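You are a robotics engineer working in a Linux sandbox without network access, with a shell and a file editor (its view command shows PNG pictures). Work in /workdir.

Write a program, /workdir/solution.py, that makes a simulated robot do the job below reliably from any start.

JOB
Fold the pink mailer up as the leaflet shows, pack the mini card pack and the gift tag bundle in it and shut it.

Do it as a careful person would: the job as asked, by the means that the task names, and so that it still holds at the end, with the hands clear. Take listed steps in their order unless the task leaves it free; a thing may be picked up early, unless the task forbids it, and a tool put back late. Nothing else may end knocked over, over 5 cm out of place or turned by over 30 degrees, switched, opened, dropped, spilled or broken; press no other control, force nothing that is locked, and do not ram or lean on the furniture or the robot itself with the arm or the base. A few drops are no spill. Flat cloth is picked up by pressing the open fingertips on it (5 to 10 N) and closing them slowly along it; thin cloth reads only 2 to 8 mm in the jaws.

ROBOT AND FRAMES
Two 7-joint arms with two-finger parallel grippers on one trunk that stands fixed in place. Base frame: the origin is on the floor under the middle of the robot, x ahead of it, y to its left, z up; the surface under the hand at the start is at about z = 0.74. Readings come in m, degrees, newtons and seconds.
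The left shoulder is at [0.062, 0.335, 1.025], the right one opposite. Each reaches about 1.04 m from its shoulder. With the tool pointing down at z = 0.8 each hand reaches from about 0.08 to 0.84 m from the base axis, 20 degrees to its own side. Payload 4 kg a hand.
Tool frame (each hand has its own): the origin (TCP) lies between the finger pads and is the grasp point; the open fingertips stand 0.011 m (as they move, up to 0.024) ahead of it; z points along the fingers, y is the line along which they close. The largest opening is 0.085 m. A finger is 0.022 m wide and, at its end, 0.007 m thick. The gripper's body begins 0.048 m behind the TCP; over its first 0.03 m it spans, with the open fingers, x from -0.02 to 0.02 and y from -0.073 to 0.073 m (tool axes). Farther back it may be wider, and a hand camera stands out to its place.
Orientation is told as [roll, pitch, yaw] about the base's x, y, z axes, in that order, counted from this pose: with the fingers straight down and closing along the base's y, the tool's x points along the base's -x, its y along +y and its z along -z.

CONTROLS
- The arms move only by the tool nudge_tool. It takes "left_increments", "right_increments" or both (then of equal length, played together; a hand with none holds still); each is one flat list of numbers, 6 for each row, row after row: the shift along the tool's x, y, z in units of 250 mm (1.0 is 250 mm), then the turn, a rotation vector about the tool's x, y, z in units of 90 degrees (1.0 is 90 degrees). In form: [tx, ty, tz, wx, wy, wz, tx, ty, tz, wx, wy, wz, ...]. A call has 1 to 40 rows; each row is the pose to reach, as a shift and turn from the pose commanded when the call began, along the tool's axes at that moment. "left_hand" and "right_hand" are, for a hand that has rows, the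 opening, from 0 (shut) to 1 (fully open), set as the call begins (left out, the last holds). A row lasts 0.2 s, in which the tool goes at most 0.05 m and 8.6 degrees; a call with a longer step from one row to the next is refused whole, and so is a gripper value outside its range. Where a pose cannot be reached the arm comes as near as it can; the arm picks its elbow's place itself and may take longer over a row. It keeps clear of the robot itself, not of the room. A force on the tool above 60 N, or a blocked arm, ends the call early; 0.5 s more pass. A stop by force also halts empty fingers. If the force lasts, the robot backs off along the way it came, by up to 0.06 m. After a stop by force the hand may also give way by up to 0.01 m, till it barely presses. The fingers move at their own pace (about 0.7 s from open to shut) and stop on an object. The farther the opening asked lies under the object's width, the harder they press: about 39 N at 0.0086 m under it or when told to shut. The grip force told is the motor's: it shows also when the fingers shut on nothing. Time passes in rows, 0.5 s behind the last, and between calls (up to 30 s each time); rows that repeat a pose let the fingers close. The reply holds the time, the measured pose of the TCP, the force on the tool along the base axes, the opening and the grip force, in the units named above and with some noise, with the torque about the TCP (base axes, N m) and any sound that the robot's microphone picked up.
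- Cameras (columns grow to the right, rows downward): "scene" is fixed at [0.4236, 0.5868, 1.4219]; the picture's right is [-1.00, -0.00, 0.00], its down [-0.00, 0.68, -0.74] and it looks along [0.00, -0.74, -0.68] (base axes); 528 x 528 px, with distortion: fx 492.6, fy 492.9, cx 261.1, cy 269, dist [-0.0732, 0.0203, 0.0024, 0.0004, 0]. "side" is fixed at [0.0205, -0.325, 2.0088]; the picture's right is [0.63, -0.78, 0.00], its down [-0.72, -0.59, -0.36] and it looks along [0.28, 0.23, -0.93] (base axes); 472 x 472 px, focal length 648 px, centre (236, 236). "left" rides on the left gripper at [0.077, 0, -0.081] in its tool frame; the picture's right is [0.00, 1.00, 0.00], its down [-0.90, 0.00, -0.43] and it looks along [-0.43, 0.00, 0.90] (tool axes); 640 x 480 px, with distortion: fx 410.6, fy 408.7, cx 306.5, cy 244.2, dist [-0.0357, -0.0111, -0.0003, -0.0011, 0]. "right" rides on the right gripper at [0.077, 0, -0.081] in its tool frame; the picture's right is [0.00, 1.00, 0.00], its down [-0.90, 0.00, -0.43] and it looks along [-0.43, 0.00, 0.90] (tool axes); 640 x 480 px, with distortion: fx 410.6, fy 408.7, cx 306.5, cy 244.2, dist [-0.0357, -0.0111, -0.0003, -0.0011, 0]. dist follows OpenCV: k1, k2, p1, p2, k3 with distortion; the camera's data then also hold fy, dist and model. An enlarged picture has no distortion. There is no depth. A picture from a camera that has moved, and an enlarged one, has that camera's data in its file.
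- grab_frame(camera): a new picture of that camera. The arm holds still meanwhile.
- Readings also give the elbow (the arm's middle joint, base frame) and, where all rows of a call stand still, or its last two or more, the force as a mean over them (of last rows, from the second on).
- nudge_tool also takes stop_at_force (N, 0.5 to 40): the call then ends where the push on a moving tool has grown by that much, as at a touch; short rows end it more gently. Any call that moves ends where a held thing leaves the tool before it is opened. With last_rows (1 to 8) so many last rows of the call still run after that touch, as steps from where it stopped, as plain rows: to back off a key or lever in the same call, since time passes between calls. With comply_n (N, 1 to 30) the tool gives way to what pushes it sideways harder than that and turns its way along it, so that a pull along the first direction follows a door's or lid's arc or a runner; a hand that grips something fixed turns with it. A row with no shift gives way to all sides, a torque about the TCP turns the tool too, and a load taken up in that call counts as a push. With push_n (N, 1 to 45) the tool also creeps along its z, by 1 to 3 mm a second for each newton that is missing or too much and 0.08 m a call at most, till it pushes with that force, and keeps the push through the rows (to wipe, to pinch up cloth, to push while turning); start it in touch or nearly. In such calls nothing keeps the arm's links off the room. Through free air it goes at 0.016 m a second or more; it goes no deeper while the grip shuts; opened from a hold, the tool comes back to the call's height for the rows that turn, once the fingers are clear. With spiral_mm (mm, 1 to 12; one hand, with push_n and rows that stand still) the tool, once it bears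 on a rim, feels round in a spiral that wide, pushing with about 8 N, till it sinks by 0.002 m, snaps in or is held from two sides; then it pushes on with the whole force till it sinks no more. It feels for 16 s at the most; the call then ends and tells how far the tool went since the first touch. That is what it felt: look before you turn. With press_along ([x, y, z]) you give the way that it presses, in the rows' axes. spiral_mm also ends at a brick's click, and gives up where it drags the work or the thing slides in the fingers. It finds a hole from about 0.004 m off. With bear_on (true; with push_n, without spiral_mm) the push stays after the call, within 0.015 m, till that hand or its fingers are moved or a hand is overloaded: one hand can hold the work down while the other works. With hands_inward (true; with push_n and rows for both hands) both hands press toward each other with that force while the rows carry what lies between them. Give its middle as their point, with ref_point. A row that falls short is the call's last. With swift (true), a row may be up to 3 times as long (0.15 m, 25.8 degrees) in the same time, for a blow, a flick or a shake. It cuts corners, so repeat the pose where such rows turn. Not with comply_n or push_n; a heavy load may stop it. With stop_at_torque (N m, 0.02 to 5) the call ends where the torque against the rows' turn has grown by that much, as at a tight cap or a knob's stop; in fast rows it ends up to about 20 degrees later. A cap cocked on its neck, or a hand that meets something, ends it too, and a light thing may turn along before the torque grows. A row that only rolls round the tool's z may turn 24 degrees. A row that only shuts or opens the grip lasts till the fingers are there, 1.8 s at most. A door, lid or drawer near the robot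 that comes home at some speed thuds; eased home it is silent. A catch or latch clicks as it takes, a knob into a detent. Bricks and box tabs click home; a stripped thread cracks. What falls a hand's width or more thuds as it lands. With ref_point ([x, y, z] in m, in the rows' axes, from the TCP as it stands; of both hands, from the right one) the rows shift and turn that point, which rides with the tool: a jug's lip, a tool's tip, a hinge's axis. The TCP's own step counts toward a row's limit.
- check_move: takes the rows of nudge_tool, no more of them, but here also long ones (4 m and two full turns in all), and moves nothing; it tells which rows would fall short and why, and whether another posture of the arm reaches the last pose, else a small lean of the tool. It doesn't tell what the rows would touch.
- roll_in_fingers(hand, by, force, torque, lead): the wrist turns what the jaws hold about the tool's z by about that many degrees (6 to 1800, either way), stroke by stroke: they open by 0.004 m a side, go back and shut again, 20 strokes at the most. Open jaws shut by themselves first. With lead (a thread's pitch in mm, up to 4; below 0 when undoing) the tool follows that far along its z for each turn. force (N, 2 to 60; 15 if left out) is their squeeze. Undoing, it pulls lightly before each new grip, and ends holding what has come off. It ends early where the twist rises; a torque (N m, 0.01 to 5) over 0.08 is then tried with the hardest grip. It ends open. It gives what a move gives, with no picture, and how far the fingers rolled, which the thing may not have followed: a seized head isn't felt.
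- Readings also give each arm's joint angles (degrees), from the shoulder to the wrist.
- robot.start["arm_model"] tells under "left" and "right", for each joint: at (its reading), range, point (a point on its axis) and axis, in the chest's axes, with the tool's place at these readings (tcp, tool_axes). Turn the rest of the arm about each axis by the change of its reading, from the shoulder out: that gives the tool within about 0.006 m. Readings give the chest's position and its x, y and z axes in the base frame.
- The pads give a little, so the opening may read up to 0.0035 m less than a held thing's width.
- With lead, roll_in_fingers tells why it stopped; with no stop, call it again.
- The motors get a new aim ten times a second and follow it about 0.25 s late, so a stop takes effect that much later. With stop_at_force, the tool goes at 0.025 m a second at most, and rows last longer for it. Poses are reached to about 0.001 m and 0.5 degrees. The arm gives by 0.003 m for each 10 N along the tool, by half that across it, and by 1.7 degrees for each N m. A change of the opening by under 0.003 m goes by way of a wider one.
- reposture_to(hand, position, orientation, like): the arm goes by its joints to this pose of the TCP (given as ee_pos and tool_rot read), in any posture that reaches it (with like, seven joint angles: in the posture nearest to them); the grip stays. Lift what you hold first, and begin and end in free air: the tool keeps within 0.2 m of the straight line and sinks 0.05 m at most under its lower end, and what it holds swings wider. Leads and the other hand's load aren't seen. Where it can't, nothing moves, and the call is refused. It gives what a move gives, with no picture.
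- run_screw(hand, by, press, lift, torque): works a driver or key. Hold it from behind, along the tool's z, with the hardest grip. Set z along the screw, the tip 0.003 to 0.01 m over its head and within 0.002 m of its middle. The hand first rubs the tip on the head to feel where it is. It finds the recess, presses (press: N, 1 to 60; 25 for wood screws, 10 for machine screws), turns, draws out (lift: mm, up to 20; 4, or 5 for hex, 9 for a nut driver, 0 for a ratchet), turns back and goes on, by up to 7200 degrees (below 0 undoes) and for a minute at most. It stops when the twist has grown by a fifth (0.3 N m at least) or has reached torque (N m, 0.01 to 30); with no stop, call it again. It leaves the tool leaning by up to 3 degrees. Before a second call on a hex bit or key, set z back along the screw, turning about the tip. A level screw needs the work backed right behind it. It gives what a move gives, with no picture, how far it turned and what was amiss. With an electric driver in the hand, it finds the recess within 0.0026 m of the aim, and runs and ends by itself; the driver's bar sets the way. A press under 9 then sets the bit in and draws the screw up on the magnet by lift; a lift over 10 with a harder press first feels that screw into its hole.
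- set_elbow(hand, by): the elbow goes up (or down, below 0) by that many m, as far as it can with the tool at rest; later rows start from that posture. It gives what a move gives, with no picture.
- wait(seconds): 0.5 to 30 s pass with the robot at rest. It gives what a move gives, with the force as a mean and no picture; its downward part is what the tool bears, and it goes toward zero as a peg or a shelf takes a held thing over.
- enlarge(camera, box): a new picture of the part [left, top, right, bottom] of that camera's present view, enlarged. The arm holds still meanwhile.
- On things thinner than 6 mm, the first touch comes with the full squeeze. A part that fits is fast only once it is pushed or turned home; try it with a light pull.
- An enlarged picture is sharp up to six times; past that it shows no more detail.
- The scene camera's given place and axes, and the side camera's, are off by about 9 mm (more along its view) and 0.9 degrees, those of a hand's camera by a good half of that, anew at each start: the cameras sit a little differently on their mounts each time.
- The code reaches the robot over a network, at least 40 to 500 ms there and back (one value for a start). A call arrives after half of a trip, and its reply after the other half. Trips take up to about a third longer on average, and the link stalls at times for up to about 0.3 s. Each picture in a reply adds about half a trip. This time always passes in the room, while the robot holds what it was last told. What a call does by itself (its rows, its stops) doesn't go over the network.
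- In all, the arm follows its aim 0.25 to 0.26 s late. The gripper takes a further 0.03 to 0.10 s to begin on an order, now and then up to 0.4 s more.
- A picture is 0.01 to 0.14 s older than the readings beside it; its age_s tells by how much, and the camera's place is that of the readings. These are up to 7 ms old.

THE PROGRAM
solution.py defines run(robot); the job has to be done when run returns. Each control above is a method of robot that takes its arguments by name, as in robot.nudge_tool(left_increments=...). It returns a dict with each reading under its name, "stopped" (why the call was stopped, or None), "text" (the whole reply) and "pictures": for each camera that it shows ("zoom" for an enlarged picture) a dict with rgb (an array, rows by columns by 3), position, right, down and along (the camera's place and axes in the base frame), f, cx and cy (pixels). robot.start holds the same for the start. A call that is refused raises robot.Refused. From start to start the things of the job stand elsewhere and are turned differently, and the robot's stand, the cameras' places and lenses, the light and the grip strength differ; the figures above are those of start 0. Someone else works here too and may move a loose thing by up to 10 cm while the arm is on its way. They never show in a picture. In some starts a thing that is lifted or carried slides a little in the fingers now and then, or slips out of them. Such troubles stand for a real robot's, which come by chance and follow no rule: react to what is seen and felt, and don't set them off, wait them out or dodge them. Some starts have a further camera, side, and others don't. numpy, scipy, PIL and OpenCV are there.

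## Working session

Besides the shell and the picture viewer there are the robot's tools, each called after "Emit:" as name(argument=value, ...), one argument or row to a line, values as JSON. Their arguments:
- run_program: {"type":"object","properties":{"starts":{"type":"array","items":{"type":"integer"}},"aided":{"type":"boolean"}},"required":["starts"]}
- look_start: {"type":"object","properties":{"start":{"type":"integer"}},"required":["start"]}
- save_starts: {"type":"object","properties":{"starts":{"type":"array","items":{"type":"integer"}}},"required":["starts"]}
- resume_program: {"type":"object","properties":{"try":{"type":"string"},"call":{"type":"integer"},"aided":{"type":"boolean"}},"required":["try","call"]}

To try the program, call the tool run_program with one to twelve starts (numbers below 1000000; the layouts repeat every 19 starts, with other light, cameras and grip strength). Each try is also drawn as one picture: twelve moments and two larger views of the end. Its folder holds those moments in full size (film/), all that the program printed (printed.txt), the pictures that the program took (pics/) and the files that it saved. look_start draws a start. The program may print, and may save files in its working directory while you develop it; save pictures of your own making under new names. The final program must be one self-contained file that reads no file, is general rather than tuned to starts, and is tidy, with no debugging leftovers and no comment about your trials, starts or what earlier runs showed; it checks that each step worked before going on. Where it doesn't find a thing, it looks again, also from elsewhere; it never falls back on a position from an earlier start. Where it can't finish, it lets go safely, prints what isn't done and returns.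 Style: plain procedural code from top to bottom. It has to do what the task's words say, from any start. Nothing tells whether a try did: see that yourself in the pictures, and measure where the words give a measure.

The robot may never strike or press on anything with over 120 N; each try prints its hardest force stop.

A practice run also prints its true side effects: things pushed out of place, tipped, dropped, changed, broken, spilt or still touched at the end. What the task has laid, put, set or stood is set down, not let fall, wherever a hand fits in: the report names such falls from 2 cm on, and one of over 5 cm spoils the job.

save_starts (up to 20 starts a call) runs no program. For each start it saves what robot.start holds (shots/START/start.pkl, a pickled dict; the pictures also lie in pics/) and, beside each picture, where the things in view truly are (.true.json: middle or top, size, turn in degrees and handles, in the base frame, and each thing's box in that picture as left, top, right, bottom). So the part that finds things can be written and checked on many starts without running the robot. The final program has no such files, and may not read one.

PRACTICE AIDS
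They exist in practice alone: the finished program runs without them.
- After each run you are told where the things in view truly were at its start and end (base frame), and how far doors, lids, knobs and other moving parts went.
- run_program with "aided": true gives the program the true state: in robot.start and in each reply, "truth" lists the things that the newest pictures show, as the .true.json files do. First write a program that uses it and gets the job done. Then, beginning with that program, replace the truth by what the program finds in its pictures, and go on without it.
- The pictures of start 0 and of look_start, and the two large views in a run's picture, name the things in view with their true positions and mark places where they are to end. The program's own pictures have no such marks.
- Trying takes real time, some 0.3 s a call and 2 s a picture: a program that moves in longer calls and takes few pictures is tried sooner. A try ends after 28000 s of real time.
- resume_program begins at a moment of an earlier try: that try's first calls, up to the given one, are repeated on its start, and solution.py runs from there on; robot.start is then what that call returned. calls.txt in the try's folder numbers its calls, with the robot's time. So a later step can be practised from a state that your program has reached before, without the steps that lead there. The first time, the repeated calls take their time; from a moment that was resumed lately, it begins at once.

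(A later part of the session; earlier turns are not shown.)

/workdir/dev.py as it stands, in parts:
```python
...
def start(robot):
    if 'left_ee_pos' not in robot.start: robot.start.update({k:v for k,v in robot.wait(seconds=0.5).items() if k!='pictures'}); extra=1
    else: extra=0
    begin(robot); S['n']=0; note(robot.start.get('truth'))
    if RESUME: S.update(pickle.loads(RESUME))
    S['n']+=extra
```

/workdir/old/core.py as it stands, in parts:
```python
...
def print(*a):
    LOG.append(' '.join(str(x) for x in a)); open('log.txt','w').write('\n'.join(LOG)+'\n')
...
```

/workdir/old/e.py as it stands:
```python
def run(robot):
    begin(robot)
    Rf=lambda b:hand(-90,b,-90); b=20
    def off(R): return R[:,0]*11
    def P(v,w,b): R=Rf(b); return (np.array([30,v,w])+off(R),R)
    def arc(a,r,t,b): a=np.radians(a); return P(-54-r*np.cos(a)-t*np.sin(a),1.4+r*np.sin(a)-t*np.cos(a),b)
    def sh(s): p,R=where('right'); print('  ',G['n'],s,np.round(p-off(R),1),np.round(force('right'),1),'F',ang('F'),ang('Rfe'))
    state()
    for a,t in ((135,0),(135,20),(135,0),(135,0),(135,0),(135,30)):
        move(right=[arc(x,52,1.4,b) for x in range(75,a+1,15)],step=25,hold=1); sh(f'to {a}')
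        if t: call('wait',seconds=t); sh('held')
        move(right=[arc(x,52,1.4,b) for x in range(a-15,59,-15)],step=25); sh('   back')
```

```bash
cd /workdir && cat c_ops.py && cat dev.py && cat e.py
```

```text
# ---------------------------------------------------------------- folding

def hold_down(hand, pose, newtons):
    """Press the card on the table with the shut fingers, from just above."""
    move({hand: [shifted(pose, 0, 0, 3)]}, step=20)
    move({hand: [aim(hand)]}, rest=7, press=-W, push_n=newtons, comply_n=2)


def let_up(hand, height=25):
    move({hand: [shifted(where(hand), 0, 0, height)]}, step=15)


def pry(hand, edge, inward, twist, touch, radius, newtons, angles):
    """Bend a flat panel up: press a fingertip's side against its edge and lift it by friction."""
    lean = 6 * inward[:2]
    start = at(edge - 0.7 * W, twist, *lean, *touch)
    move({hand: [shifted(start, *(5 * W - 5 * inward))]}, step=25)
    move({hand: [shifted(start, *(-5 * inward)), shifted(start, *(inward * newtons / 2.4))]}, step=3)
    move({hand: [aim(hand)]}, rest=1, press=inward, push_n=newtons)
    for last in angles:
        first = np.degrees(np.arcsin((where(hand)[2] - start[2] - 0.2 * max(0, force(hand)[2])) / radius))
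        here = aim(hand)
        arc = [radius * (inward * (cos(first) - cos(a)) + W * (sin(a) - sin(first)))
               for a in np.linspace(first, last, 3)[1:]]
        middle = (first + last) / 2
        move({hand: [shifted(here, *point) for point in arc]}, step=8,
             press=inward * cos(middle) - W * sin(middle), push_n=newtons)


def crease(hand, direction, newtons):
    """Keep a fold pressed long enough for the card to take it."""
    move({hand: [aim(hand)]}, rest=9, press=direction, push_n=newtons)
    call("wait", seconds=8); show()


def behind(u, radius, angle, twist, out, back):
    """Fingertips on the outer face of the back wall or lid, with the wall at this angle."""
    return at((u, 54 + radius * cos(angle) + 1.4 * sin(angle), 1.4 + radius * sin(angle) - 1.4 * cos(angle)),
              twist, out, back, x=-11)


def before(u, radius, angle, back):
    """Fingertips on the outer face of the front wall, with the wall at this angle."""
    return at((u, -54 - radius * cos(angle) - 1.4 * sin(angle), 1.4 + radius * sin(angle) - 1.4 * cos(angle)),
              0, 0, back, x=-11)


def start_front_wall():
    on_base = at((-25, 35, 6.3), 0, 30)
    move({"left": [shifted(on_base, 0, 0, 30)], "right": [at((28, -120, 25), 0, 0, 6, x=-11)]},
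         gaps={"left": 0, "right": 0})
    hold_down("left", on_base, 34)
    pry("right", np.array([28, -113, 0.0]), V, 0, (-11, 0), 59, 12, (10, 21, 33))
    move({"right": [shifted(aim("right"), 0, -24, -6)]}, step=10)
    let_up("left", 35)


def raise_back_wall():
    on_wall, on_base, on_side = at((10, -96, 6.3), 0, 15), at((45, -22, 6.3), 0, 25), at((180, -10, 6.3), 0, 20)
    move({"right": [at((120, -120, 70), 0), at((200, 40, 100), 135), at((160, 178, 50), 270, 40, x=-11)],
          "left": [aim("left"), shifted(on_wall, 0, 0, 30)]})
    move({"left": [shifted(on_wall, 0, 0, 14)]})
    move({"left": [shifted(on_wall, 0, 0, -5)]}, step=5); state()
    move({"right": [at((140, 178, 19), 270, 45, x=-11), at((116, 178, 20), 270, 45, x=-11)]}, step=15)
    move({"right": [at((98, 172, 52), 270, 58, x=-11)]}, step=15)
    move({"right": [at((70, 162, 75), 258, 70, 8, x=-11)]}, step=15)
    move({"left": [shifted(on_wall, 0, 0, 28), shifted(on_base, 0, 0, 28)]}, step=20)
    hold_down("left", on_base, 25); state()
    path = [behind(70, 125, 50, 228, 72, 24), behind(68, 120, 70, 200, 60, 24), behind(65, 115, 90, 180, 50, 15)]
    for p in path: move({"right": [p]}, step=20)
    move({"right": [behind(68, 120, 70, 190, 55, 18), behind(72, 125, 47, 200, 68, 25)]}, step=20)
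    let_up("left")
    move({"left": [shifted(on_side, 0, 0, 25)]})
    hold_down("left", on_side, 34); state()


def overfold_back_wall():
    move({"right": [behind(68, 120, 70, 190, 55, 18), behind(65, 110, 92, 180, 48, 15),
                    behind(60, 75, 115, 180, 35, 5), behind(50, 54, 128, 180, 25, 0), behind(50, 52, 139, 180, 25, 0)]}, step=20)
    crease("right", -sin(18) * V - cos(18) * W, 21)
    move({"right": [behind(50, 54, 132, 180, 25, 0), behind(55, 60, 115, 180, 30, 8), behind(62, 90, 95, 180, 42, 14), behind(65, 110, 72, 180, 50, 18)]}, step=20)


def raise_front_wall():
    on_base = at((60, 22, 8.5), 0, 52, -4)
    let_up("left")
    move({"left": [shifted(on_base, 90, -15, 25), shifted(on_base, 0, 0, 12)],
          "right": [at((200, 110, 110), 180, 40, 10), at((240, -20, 120), 90, 15), at((120, -110, 80), 0),
                    at((35, -125, 25), 0, 0, -20, x=-11)]})
    hold_down("left", on_base, 25)
    move({"right": [at((35, -123, 8.3), 0, 0, -20, x=-11), at((35, -108, 8.3), 0, 0, -20, x=-11)]}, step=8)
    move({"right": [before(35, 52, a, -20) for a in (20, 35, 50, 65, 80, 95, 110, 125, 138)]}, step=15)
    crease("right", sin(18) * V - cos(18) * W, 20)
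    move({"right": [before(35, 52, a, -20) for a in (135, 120, 100, 80, 60)]}, step=20)


def on_ear(end, angle, out, back, height=15):
    """Fingertips on the outer face of the front (end -1) or back (end 1) ear, with the ear at this angle."""
    reach = 1.4 + 11 * abs(cos(angle)) + 5 * abs(sin(angle))
    return np.array([85 + 32 * cos(angle) + reach * sin(angle), end * (57 - 32 * sin(angle) + reach * cos(angle)),
                     height, 0, out, back])


def fold_ears(hand):
    front = [on_ear(-1, *row) for row in ((-45, 0, -14), (0, 0, -14), (30, 10, -11), (60, 25, -5), (90, 35, 0),
                                          (125, 38, 2), (150, 40, 4), (172, 40, 5))]
    back = [on_ear(1, *row, 19) for row in ((-45, 58, 18), (0, 58, 18), (30, 58, 10), (60, 58, 0), (90, 58, -8),
                                            (125, 58, -14), (155, 57, -19), (180, 57, -20))]
    move({hand: [shifted(front[0], 0, -10, 50), front[0]]})
    move({hand: front[1:]}, step=20); state()
    move({hand: [front[6], front[5], front[4], shifted(front[4], 35, 10, 5), shifted(back[3], 55, 0, 10),
                 shifted(back[0], 55, 0, 10), back[0]]}, step=35)
    move({hand: back[1:]}, step=20); state()
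    move({hand: [back[6], back[5], back[4], shifted(back[4], 45, -10, 10)]}, step=30); state()


def grip_front_wall(hand):
    grip = np.array([40, -55.8, 36, 90, 25, -3.0])
    move({hand: [np.array([140, -30, 105, 30, 25, -5]), shifted(grip, 25, 0, 55)]}, gaps={hand: 44})
    move({hand: [grip]}, step=25)
    move({}, gaps={hand: 0}, rest=2)


def leave_front_wall(hand):
    move({}, gaps={hand: 30})
    move({hand: [shifted(aim(hand), 25, 0, 55), np.array([170, -40, 105, 30, 20, -5])]})


def straighten_back_wall():
    move({"left": [np.array([175, 20, 70, 0, 50, 10]), np.array([170, 108, 105, 0, 52, 24]), np.array([105, 108, 110, 0, 52, 24])]})
    move({"left": [np.array([105, 58, 110, 0, 52, 24])]}, step=15)
    move({"left": [np.array([110, 85, 110, 0, 52, 24]), np.array([180, 80, 105, 0, 45, 15]), np.array([225, 20, 70, 0, 10, 0])]}); state()


def raise_side(hand):
    move({hand: [at((225, 0, 60), 0, 0, y=7), at((222, 0, 25), 0, -6, y=7)]}, gaps={hand: 0})
    pry(hand, np.array([211.3, 0, 0.0]), -U, 0, (0, 7), 61, 8, (12, 28, 44, 58))
    move({hand: [shifted(aim(hand), 20, 0, -8), at((225, 0, 25), 0, 15, y=7), at((222, 0, 11), 0, 30, y=7)]}, step=15)


def roll_side(hand):
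    under = lambda angle, out, gap, r=90: at((88.3 + r * cos(angle) + 3 * sin(angle), 0, 1.4 + r * sin(angle)), 0, out, -angle / 11, y=gap / 2 + 7)
    move({hand: [at((200, 0, 12), 0, 35, y=7), under(15, 35, 0), under(30, 35, 0), under(45, 35, 0), under(60, 30, 0, 86)]}, step=20)
    move({hand: [under(62, 28, 44, 86)]}, gaps={hand: 44})
    spiral = [at((u, 0, w), 0, out, -8, y=22) for u, w, out in
              ((87, 83, 18), (76, 81, 18), (67, 76, 18), (60, 66, 18), (56, 55, 15), (55, 42, 10), (58, 29, 5), (63, 20, 0))]
    move({hand: [under(75, 22, 44, 84)] + spiral}, step=10)
    move({}, gaps={hand: 0}, rest=1)
    move({}, gaps={hand: 26})
    top = np.array([85, 0, 70, 0, 0, -8.0])
    move({hand: [shifted(top, 0, 0, 3)]}, step=25)
    move({hand: [top]}, gaps={hand: 0})
    move({hand: [aim(hand)]}, rest=12, press=-W, push_n=22, comply_n=2)
    let_up(hand, 20)


def grip_lid(hand):
    grip = np.array([62, 55, 98, 90, 85, 0.0])
    move({hand: [np.array([190, 0, 120, 45, 40, 0]), shifted(grip, 90, 0, 8)]}, gaps={hand: 60})
    move({hand: [grip]}, step=30)
    move({}, gaps={hand: 0}, rest=2)


def on_tuck(u, lid, tuck, back, x=-11):
    """Fingertips on the outer face of the tuck flap, with the lid and the flap at these angles."""
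    both = lid + tuck
    return at((u, 55 - 104.5 * sin(lid) - 37 * sin(both) + 1.4 * cos(both),
               60.4 + 104.5 * cos(lid) + 37 * cos(both) + 1.4 * sin(both)), 0, 0, back, x=x)


def fold_tuck(hand):
    path = [on_tuck(0, 0, angle, 0, x) for angle, x in ((0, 11), (30, 11), (60, 11), (90, 0), (108, -11))]
    move({hand: [np.array([120, -10, 200, 0, 0, 0]), shifted(path[0], 50, -30, 40), shifted(path[0], 0, 18, 35), shifted(path[0], 0, 18)]}, gaps={hand: 0})
    move({hand: path}, step=15); show()
    move({hand: [path[-2], shifted(path[-3], 0, 5, 20)]}, step=20)


def on_wing(angle, out, back):
    reach = 1.4 + 11 * abs(cos(angle)) + 2 * abs(sin(angle))
    return np.array([77 + 34 * cos(angle) + reach * sin(angle), 55 - 34 * sin(angle) + reach * cos(angle), 120, 0, out, back])


def fold_wing(hand):
    path = [on_wing(*row) for row in ((-30, 72, 10), (0, 72, 10), (30, 72, 5), (60, 72, 0), (90, 72, -5), (125, 72, -12),
                                      (150, 72, -18), (170, 72, -18))]
    move({hand: [np.array([175, 0, 150, 0, 50, 0]), shifted(path[0], 60, 10), path[0]]}, gaps={hand: 0})
    move({hand: path[1:]}, step=15)
    call("wait", seconds=3); show()
    move({hand: [path[6], path[5], path[4], shifted(path[4], 50, -10)]}, step=25)


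def hold_side_wall(hand, newtons):
    top = at((87, 0, 61.8), 0, 70, 0, y=-7)
    move({hand: [shifted(top, 45, 0, 20), shifted(top, 0, 0, 10)]}, gaps={hand: 0})
    hold_down(hand, top, newtons)


def astride(lid, tuck, back):
    """The near finger of the open hand on the tuck flap; the far one is then behind the lid."""
    both = lid + tuck
    return at((-10, 54 - 104.5 * sin(lid) - 36 * sin(both) + 1.4 * cos(both),
               60.4 + 104.5 * cos(lid) + 36 * cos(both) + 1.4 * sin(both)), 90, 0, back, y=-30)


def close_lid(hand):
    path = [astride(*row) for row in ((0, 52, 24), (0, 85, 24), (10, 100, 24), (20, 105, 26), (30, 106, 25), (45, 108, 10),
                                      (60, 108, -5), (66, 108, -11))]
    move({hand: [np.array([150, -10, 200, 30, 30, 0]), shifted(path[0], 50, -10, 25, 0, 0, -12), shifted(path[0], 0, 0, 10)]}, gaps={hand: 59})
    move({hand: path}, step=12); state('scene')
    move({hand: [at((-10, -47, 66.5), 90, 0, -4, y=-30)]}, step=5); state('scene')
    move({hand: [at((-10, -10, 70.5), 90, 0, -4, y=33), at((-10, -30, 68), 90, 0, -4, y=33)]}, gaps={hand: 66}, step=10); state('scene')
    move({hand: [at((-10, -36, 63), 90, 0, -4, y=33)]}, step=10)
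    move({hand: [aim(hand)]}, rest=8, press=-W, push_n=10); state('scene')
    let_up(hand, 70)

# ---- dev hooks
import pickle
np.set_printoptions(suppress=True,linewidth=200)
LOG=[]; KEPT={}; T={}; TRACE=[]
def log(*a):
    LOG.append(' '.join(str(x) for x in a).replace(', ',' ')); open('log.txt','w').write('\n'.join(LOG)+'\n')
SH={'front wall':'F','back wall':'B','lid':'lid','tuck flap':'tuck'}
for _s in('left','right'):
    for _a,_b in(('front ear','fe'),('back ear','be'),('outer wall','o'),('wall top','t'),('inner wall','i'),('lid wing','w')): SH[_s+' '+_a]=_s[0].upper()+_b
def note(t):
    if t: T.clear()
    for x in (t['things'] if isinstance(t,dict) else t or []): T[x['name'].replace('pink mailer ','')]=x
def angles(): return {SH[n]:T[n]['now'] for n in SH if n in T}
_call=call
def call(name,**k):
    r=_call(name,**k); S['n']=S.get('n',0)+1; note(r.get('truth'))
    odd=[l for l in r['text'].split('\n') if not any(l.startswith(s) for s in('clock','left_','right_','chest','left joints','right joints'))]
    if odd and name not in('grab_frame','enlarge'): log('   !',S['n'],[o[:48] if o.startswith('stopped in') and 'as was asked' in o else o[:200] for o in odd])
    if name!='nudge_tool': keep()
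    return r
def keep():
    KEPT[S['n']]=pickle.dumps({k:v for k,v in S.items() if k not in('robot','reply')}); pickle.dump(KEPT,open('kept.pkl','wb'))
    TRACE.append(dict(n=S['n'],frame=S['frame'].copy(),tool={h:measured(h) for h in HANDS},gap={h:width(h) for h in HANDS},A=angles(),q={h:S['reply'][h+'_joint angles'] for h in HANDS})); pickle.dump(TRACE,open('trace.pkl','wb'))
_move=move
def move(paths,*a,**k):
    ok=_move(paths,*a,**k); keep()
    if S.get('verbose',True): show('',[h for h in HANDS if h in paths or h in (k.get('gaps') or {})])
    return ok
LAST={}
def show(tag='',hs=HANDS):
    s=f"{S['n']:3d} {S['reply']['clock']:.0f}s {tag}"
    for h in hs:
        p=where(h); s+=f" {h[0].upper()}{np.round(p[:3],1).tolist()}{np.round(p[3:]).astype(int).tolist()} F{np.round(force(h),1).tolist()}"+(f" g{width(h):.0f}" if S['gap'][h] or width(h)>0.5 else '')
    A=angles(); s+=' '+' '.join(f'{n}={v:.0f}' for n,v in A.items() if abs(v-LAST.get(n,0))>0.9); LAST.update({n:v for n,v in A.items() if abs(v-LAST.get(n,0))>0.9})
    log(s)
def state(cam='side'):
    if cam: call('grab_frame',camera=cam)
    s=' '.join(f'{n}={v:.0f}' for n,v in angles().items() if abs(v)>0.9); m=T.get('pink mailer')
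    if m: s+=f" | box {np.round(frame_axes('right').T@(np.array(m['centre'])*1000-S['frame'][:3])).tolist()} yaw {m['yaw']} tilt {m['tilt']}"
    log(S['n'],'   STATE',s)
def true_frame(cam='side'):
    import geo_panels
def reframe(cam='side'):
    if cam: call('grab_frame',camera=cam)
    P={'right inner wall':(183.1,0),'left inner wall':(-183.1,0),'right outer wall':(118,0),'left outer wall':(-118,0),'right wall top':(151,0),'left wall top':(-151,0),'back wall':(0,83.5),'lid':(0,165.4),'tuck flap':(0,243.6),'left back ear':(-108.6,82.1),'right back ear':(108.6,82.1),'pink mailer':(0,0),'left lid wing':(-98.6,166),'right lid wing':(98.6,166)}
    a=[P[k] for k in P if k in T and T[k]['centre'][2]<0.7435]; b=[T[k]['centre'][:2] for k in P if k in T and T[k]['centre'][2]<0.7435]
    Q={'front wall':(0,-54),'back wall':(0,54),'right outer wall':(88.3,0),'left outer wall':(-88.3,0)}
    a+=[Q[k] for k in Q if k in T]; b+=[T[k]['pivot'][:2] for k in Q if k in T]
    a=np.array(a)@[1,1j]; b=np.array(b)@[1000,1000j]
    if len(a)<3: m=T['pink mailer']; S['frame']=np.array([m['centre'][0]*1000,m['centre'][1]*1000,740,m['yaw']])
    else:
        e=((b-b.mean())*np.conj(a-a.mean())).sum(); e/=abs(e); o=b.mean()-e*a.mean(); S['frame']=np.array([o.real,o.imag,740,np.degrees(np.angle(e))])
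    log(S['n'],'   frame',S['frame'].round(1).tolist(),len(a)); keep()
def snap(box,cam='scene'): return call('enlarge',camera=cam,box=box)
def start(robot):
    if 'left_ee_pos' not in robot.start: robot.start.update({k:v for k,v in robot.wait(seconds=0.5).items() if k!='pictures'}); extra=1
    else: extra=0
    begin(robot); S['n']=0; note(robot.start.get('truth'))
    if RESUME: S.update(pickle.loads(RESUME))
    S['n']+=extra
def run(robot):
    start(robot); S['verbose']=False; S['frame']=np.array([0,0,740,-90.])
    def pose(h,x,y,w,tw=0,out=0,back=0): return np.array([-y*SIDE[h],x,w,tw,out,back])
    K={}
    def look(h):
        call('grab_frame',camera=h); K.update(T)
    K.update(T); call('grab_frame',camera='scene'); K.update(T)
    move({h:[pose(h,340,-SIDE[h]*230,300)] for h in HANDS},gaps={h:85 for h in HANDS})
    for h in HANDS: look(h)
    m=K['pink mailer']; c=np.array(m['centre'][:2])*1000+turn(W,m['yaw'])[:2,:2]@[0,50]
    for h in HANDS:
        o=OTHER[h]; y=np.clip(c[1]*-SIDE[h],-150,400)*-SIDE[h]
        move({o:[pose(o,400,-SIDE[o]*max(300,y*-SIDE[o]+330),300)]})
        for tw in (0,90,180):
            move({h:[pose(h,c[0],y,230,tw)]}); look(h)
        it=K.get('mini card pack' if h=='left' else 'gift tag bundle')
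        if it:
            move({h:[pose(h,c[0],y,230,0),pose(h,it['centre'][0]*1000,it['centre'][1]*1000,130)]}); look(h)
        move({h:[pose(h,400,-SIDE[h]*350,300)]})
    pickle.dump(K,open('K.pkl','wb'))
```

```bash
cd /workdir && cat geo.py && cat t2.py && cat t3.py
```

```text
import numpy as np, cv2, pickle, functools
from scipy.spatial import cKDTree, ConvexHull
from scipy.spatial.transform import Rotation as Rot
U,V,W=np.eye(3)
def rot(axis,deg):
    a=np.array(axis,float); return Rot.from_rotvec(a/np.linalg.norm(a)*np.radians(deg)).as_matrix()
def tip_ahead(gap): return np.sqrt(57.5**2-(gap/2-5.7)**2)-33.2
def prism(poly,x0,x1,d=2.5):
    poly=np.array(poly,float); E=[]
    for a,b in zip(poly,np.roll(poly,-1,0)):
        n=int(np.linalg.norm(b-a)/d)+1; E+=[a+(b-a)*i/n for i in range(n)]
    E=np.array(E); xs=np.linspace(x0,x1,int((x1-x0)/d)+2)
    P=[np.c_[np.full(len(E),x),E] for x in xs]
    lo,hi=poly.min(0),poly.max(0); g=np.array([(y,h) for y in np.arange(lo[0],hi[0],d*1.5) for h in np.arange(lo[1],hi[1],d*1.5)])
    g=g[[cv2.pointPolygonTest(poly.astype('f4'),(float(a),float(b)),False)>0 for a,b in g]]
    if len(g): P+=[np.c_[np.full(len(g),x),g] for x in (x0,x1)]
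    return np.vstack(P)
def link(a,b,r=6):
    c=np.array([(np.cos(t),np.sin(t)) for t in np.arange(0,6.28,0.785)])*r; p=np.vstack([c+a,c+b]); return p[ConvexHull(p).vertices]
def cyl(r,h0,h1,d=7):
    t=np.arange(0,6.283,d/r); return np.vstack([np.c_[r*np.cos(t),r*np.sin(t),np.full(len(t),h)] for h in np.linspace(h0,h1,int((h1-h0)/d)+2)])
@functools.lru_cache(200)
def cloud(gap):
    """parts, in tool axes from the fingertip centre"""
    g=gap/2; t=tip_ahead(gap); out={}
    k=np.array([np.interp(gap,[0,42,85],[55,62,64]),np.interp(gap,[0,42,85],[66,78,92])+t])
    for s,n in((1,'+'),(-1,'-')):
        m=np.array([1,s,1])
        out['pad'+n]=np.vstack([prism([(g,0),(g+7,0),(g+7,38),(g,38)],-11,11,1.5),prism([(g+7,6.5),(g+13,6.5),(g+13,38),(g+7,38)],-8,8,2)])*m
        out['link'+n]=np.vstack([prism([(g,38),(g+14,38),(g+28,45),(g+20,53),(g,48)],-13.5,13.5),prism(link((g+7,45),(12.7,82+t)),-19.5,19.5,3),prism(link((g+25,50),k),-13.5,13.5,3)])*m
    out['palm']=prism([(-22,50+t),(22,50+t),(42,85+t),(37,100+t),(-37,100+t),(-42,85+t)],-16,16,4)
    out['body']=np.vstack([cyl(37.5,100+t,145+t),cyl(25,100+t,101+t),cyl(46,146+t,300+t,12)])
    out['block']=prism([(-18,84+t),(18,84+t),(18,126+t),(-18,126+t)],-55,-31,4)
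    c=prism([(-21,-13),(21,-13),(21,13),(-21,13)],-13,13,4)@rot(V,25.5).T+[83,0,100+t]
    out['cam']=np.vstack([c,np.linspace([37,0,128+t],[72,0,110+t],10),prism([(-46,150+t),(46,150+t),(46,185+t),(-46,185+t)],40,75,8)])
    return {n:p*[1,1,-1] for n,p in out.items()}
def hand_pts(p,R,gap): return {n:q@R.T+p for n,q in cloud(round(float(gap))).items()}
EAR=[(0,3),(46,3),(50,6),(50,41),(25,55.2),(0,57)]
WING=[(0,2.8),(10.8,4.6),(22.8,11.7),(35.6,24.6),(50,46.6),(50,80.6),(0,98.4)]
def rect(a,b,c,d): return [(a,c),(b,c),(b,d),(a,d)]
def panels(A):
    """name -> (origin, axes (columns: x, y, inner normal), polygon)"""
    a=lambda n:A.get(n,0); P={}
    P['base']=(np.array([0,0,1.4]),np.eye(3),rect(-88.3,88.3,-54,54))
    def child(name,par,o,out,poly):
        po,pR,_=P[par]; out=np.array([*out,0.]); ax=np.cross(out,W); t=np.radians(a(name))
        x=out*np.cos(t)+W*np.sin(t); n=W*np.cos(t)-out*np.sin(t); y=np.abs(ax)
        P[name]=(po+pR@np.array([*o,0.]),pR@np.array([x,y,n]).T,poly)
    child('F','base',(0,-54),(0,-1),rect(0,59,-85,85)); child('B','base',(0,54),(0,1),rect(0,59,-85,85))
    child('lid','B',(59,0),(1,0),rect(0,104.5,-77,77))
    child('tuck','lid',(104.5,0),(1,0),[(0,-72.5),(37,-72.5),(46.6,-66.2),(53,-56.4),(53,56.4),(46.6,66.2),(37,72.5),(0,72.5)])
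    for s,S in((1,'R'),(-1,'L')):
        child(S+'fe','F',(0,85*s),(0,s),EAR); child(S+'be','B',(0,85*s),(0,s),EAR); child(S+'w','lid',(0,77*s),(0,s),WING)
        child(S+'o','base',(88.3*s,0),(s,0),rect(0,59.1,-55.3,55.3)); child(S+'t',S+'o',(59.1,0),(1,0),rect(0,6.6,-51.6,51.6))
        child(S+'i',S+'t',(6.6,0),(1,0),[(0,-51.6),(57.3,-48.3),(57.3,48.3),(0,51.6)])
    return P
def pdist(Q,pan):
    o,R,poly=pan; q=(Q-o)@R; poly=np.array(poly,float); e=np.roll(poly,-1,0)-poly
    d=q[:,None,:2]-poly; t=np.clip((d*e).sum(-1)/(e*e).sum(-1),0,1); edge=np.linalg.norm(d-t[...,None]*e,axis=-1).min(1)
    cr=e[:,0]*d[...,1]-e[:,1]*d[...,0]; inside=(cr>=0).all(1)|(cr<=0).all(1)
    dz=np.abs(q[:,2])-1.4
    return np.where(inside,np.maximum(dz,-edge),np.hypot(edge,np.maximum(dz,0)))
def clear(H,A,lim=8,skip=()):
    """H: {'left':(p,R,gap)}; lists the near pairs"""
    P=panels(A); out=[]; C={h:hand_pts(*x) for h,x in H.items()}
    for h,parts in C.items():
        for n,Q in parts.items():
            if Q[:,2].min()<lim: out.append((Q[:,2].min(),h[0]+':'+n,'table'))
            for m,pan in P.items():
                if m in skip: continue
                near=Q[np.abs((Q-pan[0])@pan[1][:,2])<lim+2]
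                if len(near):
                    d=pdist(near,pan).min()
                    if d<lim: out.append((d,h[0]+':'+n,m))
    if len(C)==2:
        a,b=C.values(); names=[n for n in b for _ in b[n]]; T=cKDTree(np.vstack(list(b.values()))); best=(1e9,)
        for n,Q in a.items():
            d,i=T.query(Q,distance_upper_bound=60); j=d.argmin()
            if d[j]<min(best[0],60): best=(d[j],'hands '+n,names[i[j]])
        if best[0]<30: out.append(best)
    return ' '.join(f'{a}/{b}={d:.1f}' for d,a,b in sorted(out))
def draw(H,A,az=-60,el=25,S=1.1,size=(440,400),c=(0,10,90)):
    d=-np.array([np.cos(np.radians(el))*np.cos(np.radians(az)),np.cos(np.radians(el))*np.sin(np.radians(az)),np.sin(np.radians(el))]); r=np.array([-np.sin(np.radians(az)),np.cos(np.radians(az)),0]); dn=np.cross(d,r)
    pts=[];col=[]
    for m,(o,R,poly) in panels(A).items():
        q=prism(poly,0,0.01,0.55); q=q[q[:,0]==0]; Q=o+q[:,1:]@R[:,:2].T; poly=np.array(poly,'f4')
        e=np.array([abs(cv2.pointPolygonTest(poly,(float(a),float(b)),True))<0.8 for a,b in q[:,1:]])
        pts.append(Q); col.append(np.where(e[:,None],[60,20,90],np.array([190,150,240])*(0.65+0.35*abs(R[:,2]@[0.3,0.5,0.8]))))
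    for h,x in H.items():
        for n,Q in hand_pts(*x).items():
            for k in((0,0),(1,0),(0,1),(1,1)): pts.append(Q+r*k[0]/S+dn*k[1]/S); col.append(np.tile((200,90,0) if h=='left' else (0,110,0) ,(len(Q),1))*(0.4 if 'pad' in n else 1))
    Q=np.vstack(pts)-c; col=np.vstack(col); o=np.argsort(-Q@d); x=(Q@r*S+size[0]/2).astype(int)[o]; y=(Q@dn*S+size[1]/2).astype(int)[o]; k=(x>=0)&(x<size[0])&(y>=0)&(y<size[1])
    im=np.full((size[1],size[0],3),255,'u1'); im[y[k],x[k]]=col[o][k]; return im
S5=pickle.load(open('/workdir/shots/5/start.pkl','rb')); ARM=S5['arm_model']
def fk(h,q):
    m=ARM[h]; R=np.eye(3); t=np.zeros(3); P=[];Ax=[]
    for i in range(7):
        p=R@np.array(m['point'][i])+t; a=R@np.array(m['axis'][i]); a/=np.linalg.norm(a); P.append(p);Ax.append(a)
        r=Rot.from_rotvec(a*np.radians(q[i]-m['at'][i])).as_matrix(); R=r@R; t=r@(t-p)+p
    return (R@np.array(m['tcp'])+t+[0,0,1.025])*1000,R@np.array(m['tool_axes']).T,(np.array(P)+[0,0,1.025])*1000,np.array(Ax)
def ik(h,p,R,q,it=40):
    q=np.array(q,float); rg=np.array(ARM[h]['range'])
    for k in range(it):
        t,Rt,P,Ax=fk(h,q); e=np.r_[(p-t)/300,Rot.from_matrix(R@Rt.T).as_rotvec()]
        J=np.r_[np.cross(Ax,t-P).T/300,Ax.T]; Ji=np.linalg.solve(J.T@J+1e-4*np.eye(7),J.T)
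        push=np.clip(25-(q-rg[:,0]),0,None)-np.clip(25-(rg[:,1]-q),0,None)
        dq=np.degrees(Ji@e)+(np.eye(7)-Ji@J)@push*0.15; q=np.clip(q+dq*min(1,15/np.abs(dq).max()),rg[:,0],rg[:,1])
        if np.abs(dq).max()<0.02: break
    t,Rt,P,_=fk(h,q); return q,np.linalg.norm(p-t),np.degrees(Rot.from_matrix(R@Rt.T).magnitude()),P
def track(h,poses,x0=450,y0=0,q=None):
    """follows poses (tip,R,gap) in the box frame from the start posture"""
    B=rot(W,-90); q=np.array(ARM[h]['at']) if q is None else q; rg=np.array(ARM[h]['range']); out=[]
    for p,R,gap in poses:
        p1=B@(np.array(p,float)-R[:,2]*tip_ahead(gap))+[x0,y0,740]; R1=B@R; p0,R0,_,_=fk(h,q); w=Rot.from_matrix(R0.T@R1).as_rotvec(); n=int(max(np.linalg.norm(w)/0.2,np.linalg.norm(p1-p0)/60))+1
        for i in range(1,n+1): q,e,a,P=ik(h,p0+(p1-p0)*i/n,R0@Rot.from_rotvec(w*i/n).as_matrix(),q,12 if i<n else 40)
        m=np.minimum(q-rg[:,0],rg[:,1]-q); out.append(f"q{np.round(q).astype(int).tolist()} margin j{m.argmin()+1} {m.min():.0f} err {e:.0f}/{a:.0f} elbow {P[3].round().astype(int).tolist()} wrist {P[5].round().astype(int).tolist()}".replace(', ',' '))
    return out,q
def hand(cam,lean=0,toward=0):
    x=np.array([np.cos(np.radians(cam)),np.sin(np.radians(cam)),0]); z=-W; t=np.radians(toward)
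    return rot([-np.sin(t),np.cos(t),0],lean)@np.array([x,np.cross(z,x),z]).T
import cv2,glob,json,numpy as np
from scipy.optimize import least_squares
from scipy.spatial.transform import Rotation as Rot
from scipy.ndimage import map_coordinates as mc
half=np.array([(11,-113),(85,-113),(85,-111.5),(109,-110),(136,-94),(136,-60),(131,-56),(90,-55.5),(90,-54),(147.4,-54),(147.4,-50),(212,-48),(212,48),(147.4,50),(147.4,54),(90,54),(90,55.5),(131,56),(136,60),(136,94),(109,110),(85,111.5),(85,113),(77,113),(77,115),(88,117),(100,124),(112,138),(126,166),(124,196),(77,212),(77,217.5),(72,217.5),(71,255),(66,265),(55,270)],float)
views=[]
for f in [f'runs/003_start4/pics/{n}_zoom' for n in('011','014','018','021','025')]+[f'runs/002_start4/pics/{n}_zoom' for n in('004','005','012','013','016')]:
    c=json.load(open(f+'.json')); im=cv2.imread(f+'.png').astype('f4')
    c['im']=im; c['pk']=cv2.GaussianBlur((im[...,2]-im[...,1]),(0,0),0.7); c['R']=np.array([c['right'],c['down'],c['along']]).T; c['p']=np.array(c['position']); views.append(c)
def cam(c,x): return c['p']+c['R']@x[:3]/1000, c['R']@Rot.from_rotvec(x[3:6]/1000).as_matrix()
def toW(x,uv):
    a=x[8]/1000; return np.stack([(x[6]+uv[...,0]*np.cos(a)-uv[...,1]*np.sin(a))/1000,(x[7]+uv[...,0]*np.sin(a)+uv[...,1]*np.cos(a))/1000,0*uv[...,0]+0.743],-1)
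def proj(c,x,P):
    p,R=cam(c,x); d=(P-p)@R
    return np.stack([c['f']*d[...,0]/d[...,2]+c['cx'],c['f']*d[...,1]/d[...,2]+c['cy']],-1)
def back(c,x,q):
    p,R=cam(c,x); d=np.stack([(q[:,0]-c['cx'])/c['f'],(q[:,1]-c['cy'])/c['f'],np.ones(len(q))],-1)@R.T
    W=(p+d*((0.743-p[2])/d[:,2:]))[:,:2]*1000-x[6:8]; a=x[8]/1000
    return W@np.array([[np.cos(a),-np.sin(a)],[np.sin(a),np.cos(a)]])
x=np.array([0,0,0,0,0,0,425.6,-68.7,np.radians(-91.75)*1000])
def poly(h): return np.vstack([h,h[::-1]*[-1,1]])
for it,rng in enumerate((12,10,6,4,3,3,2,2)):
    Pg=poly(half); obs=[]
    for c in views:
        Q=[];E=[]
        for i in range(len(Pg)-1):
            a,b=Pg[i],Pg[i+1]; L=np.linalg.norm(b-a)
            if L<8: continue
            t=(b-a)/L; n=np.array([t[1],-t[0]])
            for s in np.arange(2.5,L-2,2):
                pt=a+t*s
                if 53<abs(pt[1])<57 and abs(pt[0])<138: continue
                if abs(pt[0])>205 and 12<abs(pt[1])<42: continue
                d=np.arange(-rng-1.5,rng+1.5,0.1); q=proj(c,x,toW(x,pt+d[:,None]*n))
                if q.min()<3 or q[:,0].max()>636 or q[:,1].max()>476: continue
                pr=mc(c['pk'],[q[:,1],q[:,0]],order=1)
                br=mc(c['im'][...,1],[q[[0,-1],1],q[[0,-1],0]],order=1)
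                if pr[0]<30 or pr[-1]>8 or br[1]<70: continue
                k=np.argmin(np.gradient(pr)); Q.append(q[k]);E.append(i)
        obs.append((np.array(Q).reshape(-1,2),np.array(E,int)))
    def res(z):
        h=half+z[9:].reshape(-1,2); Pg=poly(h); out=[]
        for c,(Q,E) in zip(views,obs):
            uv=back(c,z,Q); a=Pg[E];t=Pg[E+1]-a;t/=np.linalg.norm(t,axis=1)[:,None]
            out.append((uv-a)[:,0]*t[:,1]-(uv-a)[:,1]*t[:,0])
        out.append(z[9:]*(3 if it<2 else 0.1)); out.append(z[:6]*[.03,.03,.03,.02,.02,.02]); out.append([100*(h[9,1]+h[14,1])])
        return np.concatenate(out)
    r=least_squares(res,np.r_[x,0*half.ravel()],loss='soft_l1',f_scale=0.3)
    x=r.x[:9]; half=half+r.x[9:].reshape(-1,2)
    print(np.round(x,1),np.median(np.abs(r.fun)),len(r.fun))
print(np.round(half,1).tolist())
S=3
u,v=np.meshgrid(np.arange(-20*S,230*S)/S,np.arange(280*S,-130*S,-1)/S)
P=toW(x,np.stack([u,v],-1))
out=np.zeros(u.shape+(3,),np.uint8); best=np.full(u.shape,1e9)
for c in views:
    q=proj(c,x,P)
    w=cv2.remap(c['im'],q[...,0].astype('f4'),q[...,1].astype('f4'),cv2.INTER_LINEAR)
    ok=(q[...,0]>2)&(q[...,0]<637)&(q[...,1]>2)&(q[...,1]<477)&(cv2.dilate(w.max(-1),np.ones((15,15)))>90)
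    d=np.hypot(q[...,0]-320,(q[...,1]-150)*1.5); m=ok&(d<best); out[m]=w[m]; best[m]=d[m]
for k in range(-20,230,20):
    cv2.line(out,((k+20)*S,0),((k+20)*S,out.shape[0]),(200,200,120),1); cv2.putText(out,str(k),((k+20)*S+2,12),0,0.4,(255,255,255))
for k in range(-120,280,20):
    cv2.line(out,(0,(280-k)*S),(out.shape[1],(280-k)*S),(200,200,120),1); cv2.putText(out,str(k),(2,(280-k)*S-2),0,0.4,(255,255,255))
for p in half: cv2.circle(out,(int((p[0]+20)*S),int((280-p[1])*S)),2,(0,255,0),-1)
cv2.imwrite('v/a.png',out)
import pickle,numpy as np,cv2
def proj(c,P):
    d=P-np.array(c['position']); z=d@np.array(c['along']); x=d@np.array(c['right'])/z; y=d@np.array(c['down'])/z
    if 'dist' in c and c['dist'] is not None:
        k1,k2,p1,p2,k3=c['dist']; r2=x*x+y*y; f=1+k1*r2+k2*r2*r2+k3*r2**3
        x,y=x*f+2*p1*x*y+p2*(r2+2*x*x),y*f+p1*(r2+2*y*y)+2*p2*x*y
    return np.stack([c['cx']+c['f']*x,c['cy']+c.get('fy',c['f'])*y],-1)
if __name__=='__main__':
  xs=np.arange(1.0,0.1,-0.003); ys=np.arange(0.7,-0.5,-0.003)
  P=np.stack(np.broadcast_arrays(xs[:,None],ys[None,:],0.74),-1)
  W=np.zeros((4*len(xs),5*len(ys),3),np.uint8)
  for s in range(19):
    c=pickle.load(open(f'shots/{s}/start.pkl','rb'))['pictures']['side']
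    m=proj(c,P).astype('f4'); im=cv2.remap(np.array(c['rgb'],'u1'),m[...,0],m[...,1],1)
    for x in np.arange(0.2,1,0.1):
        r=int(round((1-x)/0.003)); im[r,::3]=(255,255,0); cv2.putText(im,f'{x:.1f}',(0,r-2),0,0.35,(255,255,0))
    im[::3,int(0.7/0.003)]=(255,255,0); cv2.putText(im,str(s),(360,20),0,0.6,(0,255,255),2)
    W[s//5*len(xs):(s//5+1)*len(xs),s%5*len(ys):(s%5+1)*len(ys)]=im
  cv2.imwrite('v/a.png',W[...,::-1])
```

```bash
cd /workdir && ls runs | tail -12; ls runs/045_start1 runs/045_start1/pics; cat runs/045_start1/pics/004_left.json 2>/dev/null | head -60; python3 -c "
import pickle
K=pickle.load(open('runs/045_start1/K.pkl','rb'))
for k,v in K.items(): print(k,v)
" | cut -c1-300
```

```text
043_start10
043_start16
043_start23
043_start24
043_start4
043_start5
044_start9
045_start1
045_start12
045_start15
045_start25
045_start29
runs/045_start1:
K.pkl
calls.txt
film
film.png
kept.pkl
log.txt
pics
printed.txt
solution.py
trace.pkl

runs/045_start1/pics:
000_left.json
000_left.png
000_right.json
000_right.png
000_scene.json
000_scene.png
000_side.json
000_side.png
001_scene.json
001_scene.png
003_left.json
003_left.png
004_right.json
004_right.png
008_left.json
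008_left.png
010_left.json
010_left.png
012_left.json
012_left.png
015_left.json
015_left.png
020_right.json
020_right.png
022_right.json
022_right.png
025_right.json
025_right.png
028_right.json
028_right.png
pink mailer {'name': 'pink mailer', 'centre': [0.524, 0.319, 0.741], 'size': [0.176, 0.108, 0.003], 'yaw': -173.0, 'tilt': 0, 'foot_top_z': [0.74, 0.743]}
mini card pack {'name': 'mini card pack', 'centre': [0.457, 0.49, 0.749], 'size': [0.086, 0.055, 0.018], 'yaw': 171.0, 'tilt': 0, 'foot_top_z': [0.74, 0.758]}
inside {'name': 'pink mailer inside', 'top': [0.525, 0.315, 0.743], 'size': [0.132, 0.081], 'yaw': -173.0}
gift tag bundle {'name': 'gift tag bundle', 'centre': [0.38, -0.281, 0.749], 'size': [0.084, 0.048, 0.018], 'yaw': 75.0, 'tilt': 0, 'foot_top_z': [0.74, 0.758]}
front wall {'name': 'pink mailer front wall', 'centre': [0.514, 0.402, 0.741], 'moves': 'turns', 'axis': [0.99, 0.12, 0.0], 'pivot': [0.518, 0.373, 0.741], 'now': 0.0, 'shut_open': [90.0, 0.0]}
right front ear {'name': 'pink mailer right front ear', 'centre': [0.406, 0.387, 0.741], 'handles': [[0.389, 0.381, 0.741]], 'moves': 'turns', 'axis': [-0.12, 0.99, 0.0], 'pivot': [0.43, 0.392, 0.741], 'now': -0.0, 'shut_open': [90.0, 0.0]}
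right lid wing {'name': 'pink mailer right lid wing', 'centre': [0.446, 0.142, 0.741], 'handles': [[0.427, 0.129, 0.741]], 'moves': 'turns', 'axis': [-0.12, 0.99, 0.0], 'pivot': [0.468, 0.147, 0.741], 'now': 0.0, 'shut_open': [90.0, 0.0]}
left front ear {'name': 'pink mailer left front ear', 'centre': [0.622, 0.414, 0.741], 'handles': [[0.641, 0.412, 0.741]], 'moves': 'turns', 'axis': [0.12, -0.99, 0.0], 'pivot': [0.598, 0.413, 0.741], 'now': -0.0, 'shut_open': [90.0, 0.0]}
right outer wall {'name': 'pink mailer right outer wall', 'centre': [0.407, 0.305, 0.741], 'moves': 'turns', 'axis': [-0.12, 0.99, 0.0], 'pivot': [0.436, 0.308, 0.741], 'now': -0.0, 'shut_open': [90.0, 0.0]}
tuck flap {'name': 'pink mailer tuck flap', 'centre': [0.554, 0.077, 0.741], 'handles': [[0.556, 0.059, 0.741]], 'moves': 'turns', 'axis': [-0.99, -0.12, 0.0], 'pivot': [0.551, 0.103, 0.741], 'now': -0.0, 'shut_open': [90.0, 0.0]}
right wall top {'name': 'pink mailer right wall top', 'centre': [0.374, 0.301, 0.741], 'moves': 'turns', 'axis': [-0.12, 0.99, 0.0], 'pivot': [0.378, 0.301, 0.741], 'now': 0.0, 'shut_open': [90.0, 0.0]}
right back ear {'name': 'pink mailer right back ear', 'centre': [0.426, 0.224, 0.741], 'handles': [[0.408, 0.226, 0.741]], 'moves': 'turns', 'axis': [-0.12, 0.99, 0.0], 'pivot': [0.45, 0.225, 0.741], 'now': 0.0, 'shut_open': [90.0, 0.0]}
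left outer wall {'name': 'pink mailer left outer wall', 'centre': [0.641, 0.333, 0.741], 'moves': 'turns', 'axis': [0.12, -0.99, 0.0], 'pivot': [0.612, 0.33, 0.741], 'now': -0.0, 'shut_open': [90.0, 0.0]}
lid {'name': 'pink mailer lid', 'centre': [0.544, 0.155, 0.741], 'moves': 'turns', 'axis': [-0.99, -0.12, 0.0], 'pivot': [0.538, 0.207, 0.741], 'now': -0.0, 'shut_open': [90.0, 0.0]}
right inner wall {'name': 'pink mailer right inner wall', 'centre': [0.342, 0.297, 0.741], 'handles': [[0.321, 0.294, 0.741]], 'moves': 'turns', 'axis': [-0.12, 0.99, 0.0], 'pivot': [0.371, 0.3, 0.741], 'now': 0.0, 'shut_open': [90.0, 0.0]}
back wall {'name': 'pink mailer back wall', 'centre': [0.534, 0.236, 0.741], 'moves': 'turns', 'axis': [-0.99, -0.12, 0.0], 'pivot': [0.531, 0.265, 0.741], 'now': -0.0, 'shut_open': [90.0, 0.0]}
left back ear {'name': 'pink mailer left back ear', 'centre': [0.642, 0.251, 0.741], 'handles': [[0.66, 0.257, 0.741]], 'moves': 'turns', 'axis': [0.12, -0.99, 0.0], 'pivot': [0.619, 0.246, 0.741], 'now': 0.0, 'shut_open': [90.0, 0.0]}
left lid wing {'name': 'pink mailer left lid wing', 'centre': [0.642, 0.166, 0.741], 'handles': [[0.664, 0.158, 0.741]], 'moves': 'turns', 'axis': [0.12, -0.99, 0.0], 'pivot': [0.62, 0.166, 0.741], 'now': 0.0, 'shut_open': [90.0, 0.0]}
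left wall top {'name': 'pink mailer left wall top', 'centre': [0.674, 0.337, 0.741], 'moves': 'turns', 'axis': [0.12, -0.99, 0.0], 'pivot': [0.67, 0.337, 0.741], 'now': 0.0, 'shut_open': [90.0, 0.0]}
left inner wall {'name': 'pink mailer left inner wall', 'centre': [0.706, 0.341, 0.741], 'handles': [[0.727, 0.344, 0.741]], 'moves': 'turns', 'axis': [0.12, -0.99, 0.0], 'pivot': [0.677, 0.338, 0.741], 'now': 0.0, 'shut_open': [90.0, 0.0]}
```

```bash
cd /workdir && python3 -c "
import pickle,numpy as np
for s in range(19):
    d=pickle.load(open(f'shots/{s}/start.pkl','rb'))
    print(s,d['left_ee_pos'],d['left_joint angles'],d['right_ee_pos'],d['right_joint angles'],d['chest position'],list(d['pictures']))
print({k:(v if k!='rgb' else v.shape) for k,v in d['pictures']['left'].items()})
print(d.keys())
print(d['arm_model']['left']['range'])
"; ls shots/5 shots/5/pics
```

```text
0 [0.54, 0.059, 1.064] [18.3, 36.4, -24.5, 54.8, 14.2, 91.3, 141.9] [0.4582, -0.2928, 1.0466] [-44.0, 36.5, -85.4, 89.9, 36.5, 87.4, 137.7] [0.0, 0.0001, 1.025] ['scene', 'right', 'left', 'side']
1 [0.4818, 0.4512, 1.051] [24.6, 25.8, 63.1, 85.2, -23.1, 83.0, -141.0] [0.3752, 0.0247, 1.0431] [51.1, 23.1, 4.5, 77.7, -1.8, 79.2, 133.4] [0.0002, -0.0002, 1.0248] ['scene', 'right', 'left', 'side']
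2 [0.4508, 0.3032, 1.0377] [-22.2, 15.3, -33.6, 93.1, 8.7, 74.3, 167.2] [0.4472, -0.1071, 1.0605] [12.4, 21.0, -25.6, 80.0, 9.0, 80.9, 142.0] [0.0, -0.0001, 1.0248] ['scene', 'right', 'left', 'side']
3 [0.5347, 0.0968, 1.0099] [10.2, 34.9, -29.8, 69.2, 16.8, 80.1, 141.7] [0.4892, -0.2374, 1.0696] [-27.6, 31.5, -68.2, 79.4, 29.1, 88.0, 141.6] [-0.0001, -0.0, 1.0247] ['scene', 'right', 'left', 'side']
4 [0.4444, 0.1179, 1.0794] [13.3, 19.2, -22.4, 78.6, 7.2, 83.6, 144.6] [0.4813, -0.2524, 1.0051] [-25.0, 27.3, -53.4, 90.5, 22.6, 73.6, 148.2] [0.0, 0.0001, 1.0247] ['scene', 'right', 'left', 'side']
5 [0.4346, 0.1505, 1.0655] [0.3, 17.9, -34.8, 84.9, 10.3, 80.4, 144.5] [0.4228, -0.1809, 1.0701] [-13.6, 16.8, -47.8, 88.0, 12.5, 80.6, 145.0] [0.0, -0.0001, 1.0247] ['scene', 'right', 'left', 'side']
6 [0.4839, 0.2472, 0.9927] [-18.3, 25.4, -43.0, 91.6, 18.1, 70.2, 151.9] [0.5016, -0.2089, 1.0343] [-17.8, 30.6, -54.9, 81.0, 24.9, 81.1, 142.9] [0.0001, -0.0002, 1.0248] ['scene', 'right', 'left', 'side']
7 [0.455, 0.0662, 1.0836] [23.7, 23.6, -16.0, 70.7, 6.3, 86.6, 141.2] [0.435, -0.3266, 1.0758] [122.7, -39.7, 78.3, 92.8, 38.9, 95.1, 136.4] [-0.0001, -0.0002, 1.0248] ['scene', 'right', 'left', 'side']
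8 [0.4924, 0.2299, 1.0172] [-8.6, 23.2, -31.5, 86.5, 12.4, 73.8, 155.6] [0.4948, -0.2251, 1.0296] [-24.8, 33.4, -65.2, 83.7, 30.3, 82.0, 139.2] [-0.0001, -0.0, 1.0247] ['scene', 'right', 'left', 'side']
9 [0.4668, 0.2783, 1.0677] [-35.1, 25.3, -64.4, 85.0, 22.8, 83.9, 150.5] [0.4941, -0.2268, 1.052] [-25.4, 32.8, -67.0, 80.7, 30.1, 85.7, 139.8] [-0.0, 0.0001, 1.0248] ['scene', 'right', 'left', 'side']
10 [0.4517, 0.4349, 1.0291] [31.0, 22.3, 65.5, 94.4, -20.7, 76.8, -142.3] [0.4559, -0.0603, 1.0161] [24.4, 25.6, -15.2, 80.0, 6.7, 75.2, 140.1] [0.0001, 0.0001, 1.0248] ['scene', 'right', 'left', 'side']
11 [0.4752, 0.264, 1.0364] [-24.2, 22.7, -48.0, 87.9, 17.1, 77.0, 154.5] [0.4461, -0.1111, 1.0355] [6.7, 22.7, -33.5, 84.1, 12.6, 76.9, 139.0] [-0.0, -0.0002, 1.0249] ['scene', 'right', 'left', 'side']
12 [0.4222, 0.1815, 1.0754] [-1.9, 13.5, -30.8, 87.7, 7.0, 80.7, 150.7] [0.5094, -0.1891, 1.0483] [-12.4, 30.7, -51.1, 76.3, 23.5, 83.8, 142.9] [-0.0001, -0.0001, 1.0247] ['scene', 'right', 'left', 'side']
13 [0.5356, 0.4033, 1.0139] [29.2, 36.4, 68.1, 81.9, -33.6, 83.9, -141.7] [0.4405, -0.1317, 1.0582] [0.9, 20.7, -38.2, 83.5, 12.8, 80.1, 140.5] [-0.0, -0.0, 1.0248] ['scene', 'right', 'left', 'side']
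14 [0.5112, 0.324, 1.0497] [-34.4, 30.4, -58.9, 80.0, 25.8, 83.8, 156.4] [0.5326, -0.1084, 0.9777] [8.6, 35.1, -29.3, 74.9, 17.1, 74.2, 141.9] [-0.0001, -0.0002, 1.0247] ['scene', 'right', 'left', 'side']
15 [0.5252, 0.3426, 0.9877] [25.6, 27.4, 42.0, 87.9, -18.9, 72.0, -160.9] [0.5259, -0.1372, 0.9779] [1.9, 34.1, -35.4, 78.8, 19.8, 73.3, 141.8] [-0.0002, -0.0, 1.0249] ['scene', 'right', 'left', 'side']
16 [0.4967, 0.2207, 1.0653] [-23.8, 32.9, -67.0, 77.8, 30.0, 88.2, 139.6] [0.4293, -0.1644, 1.0731] [-8.6, 18.0, -44.9, 85.4, 12.7, 81.7, 143.3] [-0.0001, -0.0003, 1.0248] ['scene', 'right', 'left', 'side']
17 [0.4655, 0.2804, 1.0495] [135.4, -45.9, 80.8, 91.0, 45.4, 95.9, 127.4] [0.4466, -0.1094, 1.0623] [9.5, 21.4, -29.8, 79.9, 10.6, 81.4, 140.8] [-0.0, -0.0, 1.0249] ['scene', 'right', 'left', 'side']
18 [0.5223, 0.3822, 1.0512] [27.6, 27.8, 55.9, 79.8, -22.8, 84.2, -152.6] [0.5292, -0.124, 0.9915] [4.2, 34.3, -34.5, 75.3, 19.2, 76.1, 141.4] [0.0001, -0.0001, 1.0249] ['scene', 'right', 'left', 'side']
{'position': array([0.4458, 0.3819, 1.1322]), 'right': array([4.e-04, 1.e+00, 1.e-04]), 'down': array([ 9.029e-01, -5.000e-04,  4.299e-01]), 'along': array([ 4.299e-01, -1.000e-04, -9.029e-01]), 'f': 410.6, 'cx': 306.5, 'cy': 244.2, 'fy': 408.7, 'dist': array([-0.0357, -0.0111, -0.0003, -0.0011,  0.    ]), 'model': 'radial', 'age_s': 0.027, 'rgb': (480, 640, 3)}
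dict_keys(['stopped', 'text', 'clock', 'left_ee_pos', 'left_tool_rot', 'left_ft_force', 'left_torque', 'left_gripper_width', 'left_finger_force', 'left_joint angles', 'left_elbow', 'right_ee_pos', 'right_tool_rot', 'right_ft_force', 'right_torque', 'right_gripper_width', 'right_finger_force', 'right_joint angles', 'right_elbow', 'chest position', 'chest axes', 'pictures', 'arm_model'])
[[-175.0, 175.0], [-126.0, 126.0], [-175.0, 175.0], [2.0, 145.0], [-175.0, 175.0], [-117.0, 117.0], [-175.0, 175.0]]
shots/5:
pics
start.pkl

shots/5/pics:
000_left.json
000_left.png
000_left.true.json
000_right.json
000_right.png
000_right.true.json
000_scene.json
000_scene.png
000_scene.true.json
000_side.json
000_side.png
000_side.true.json
```

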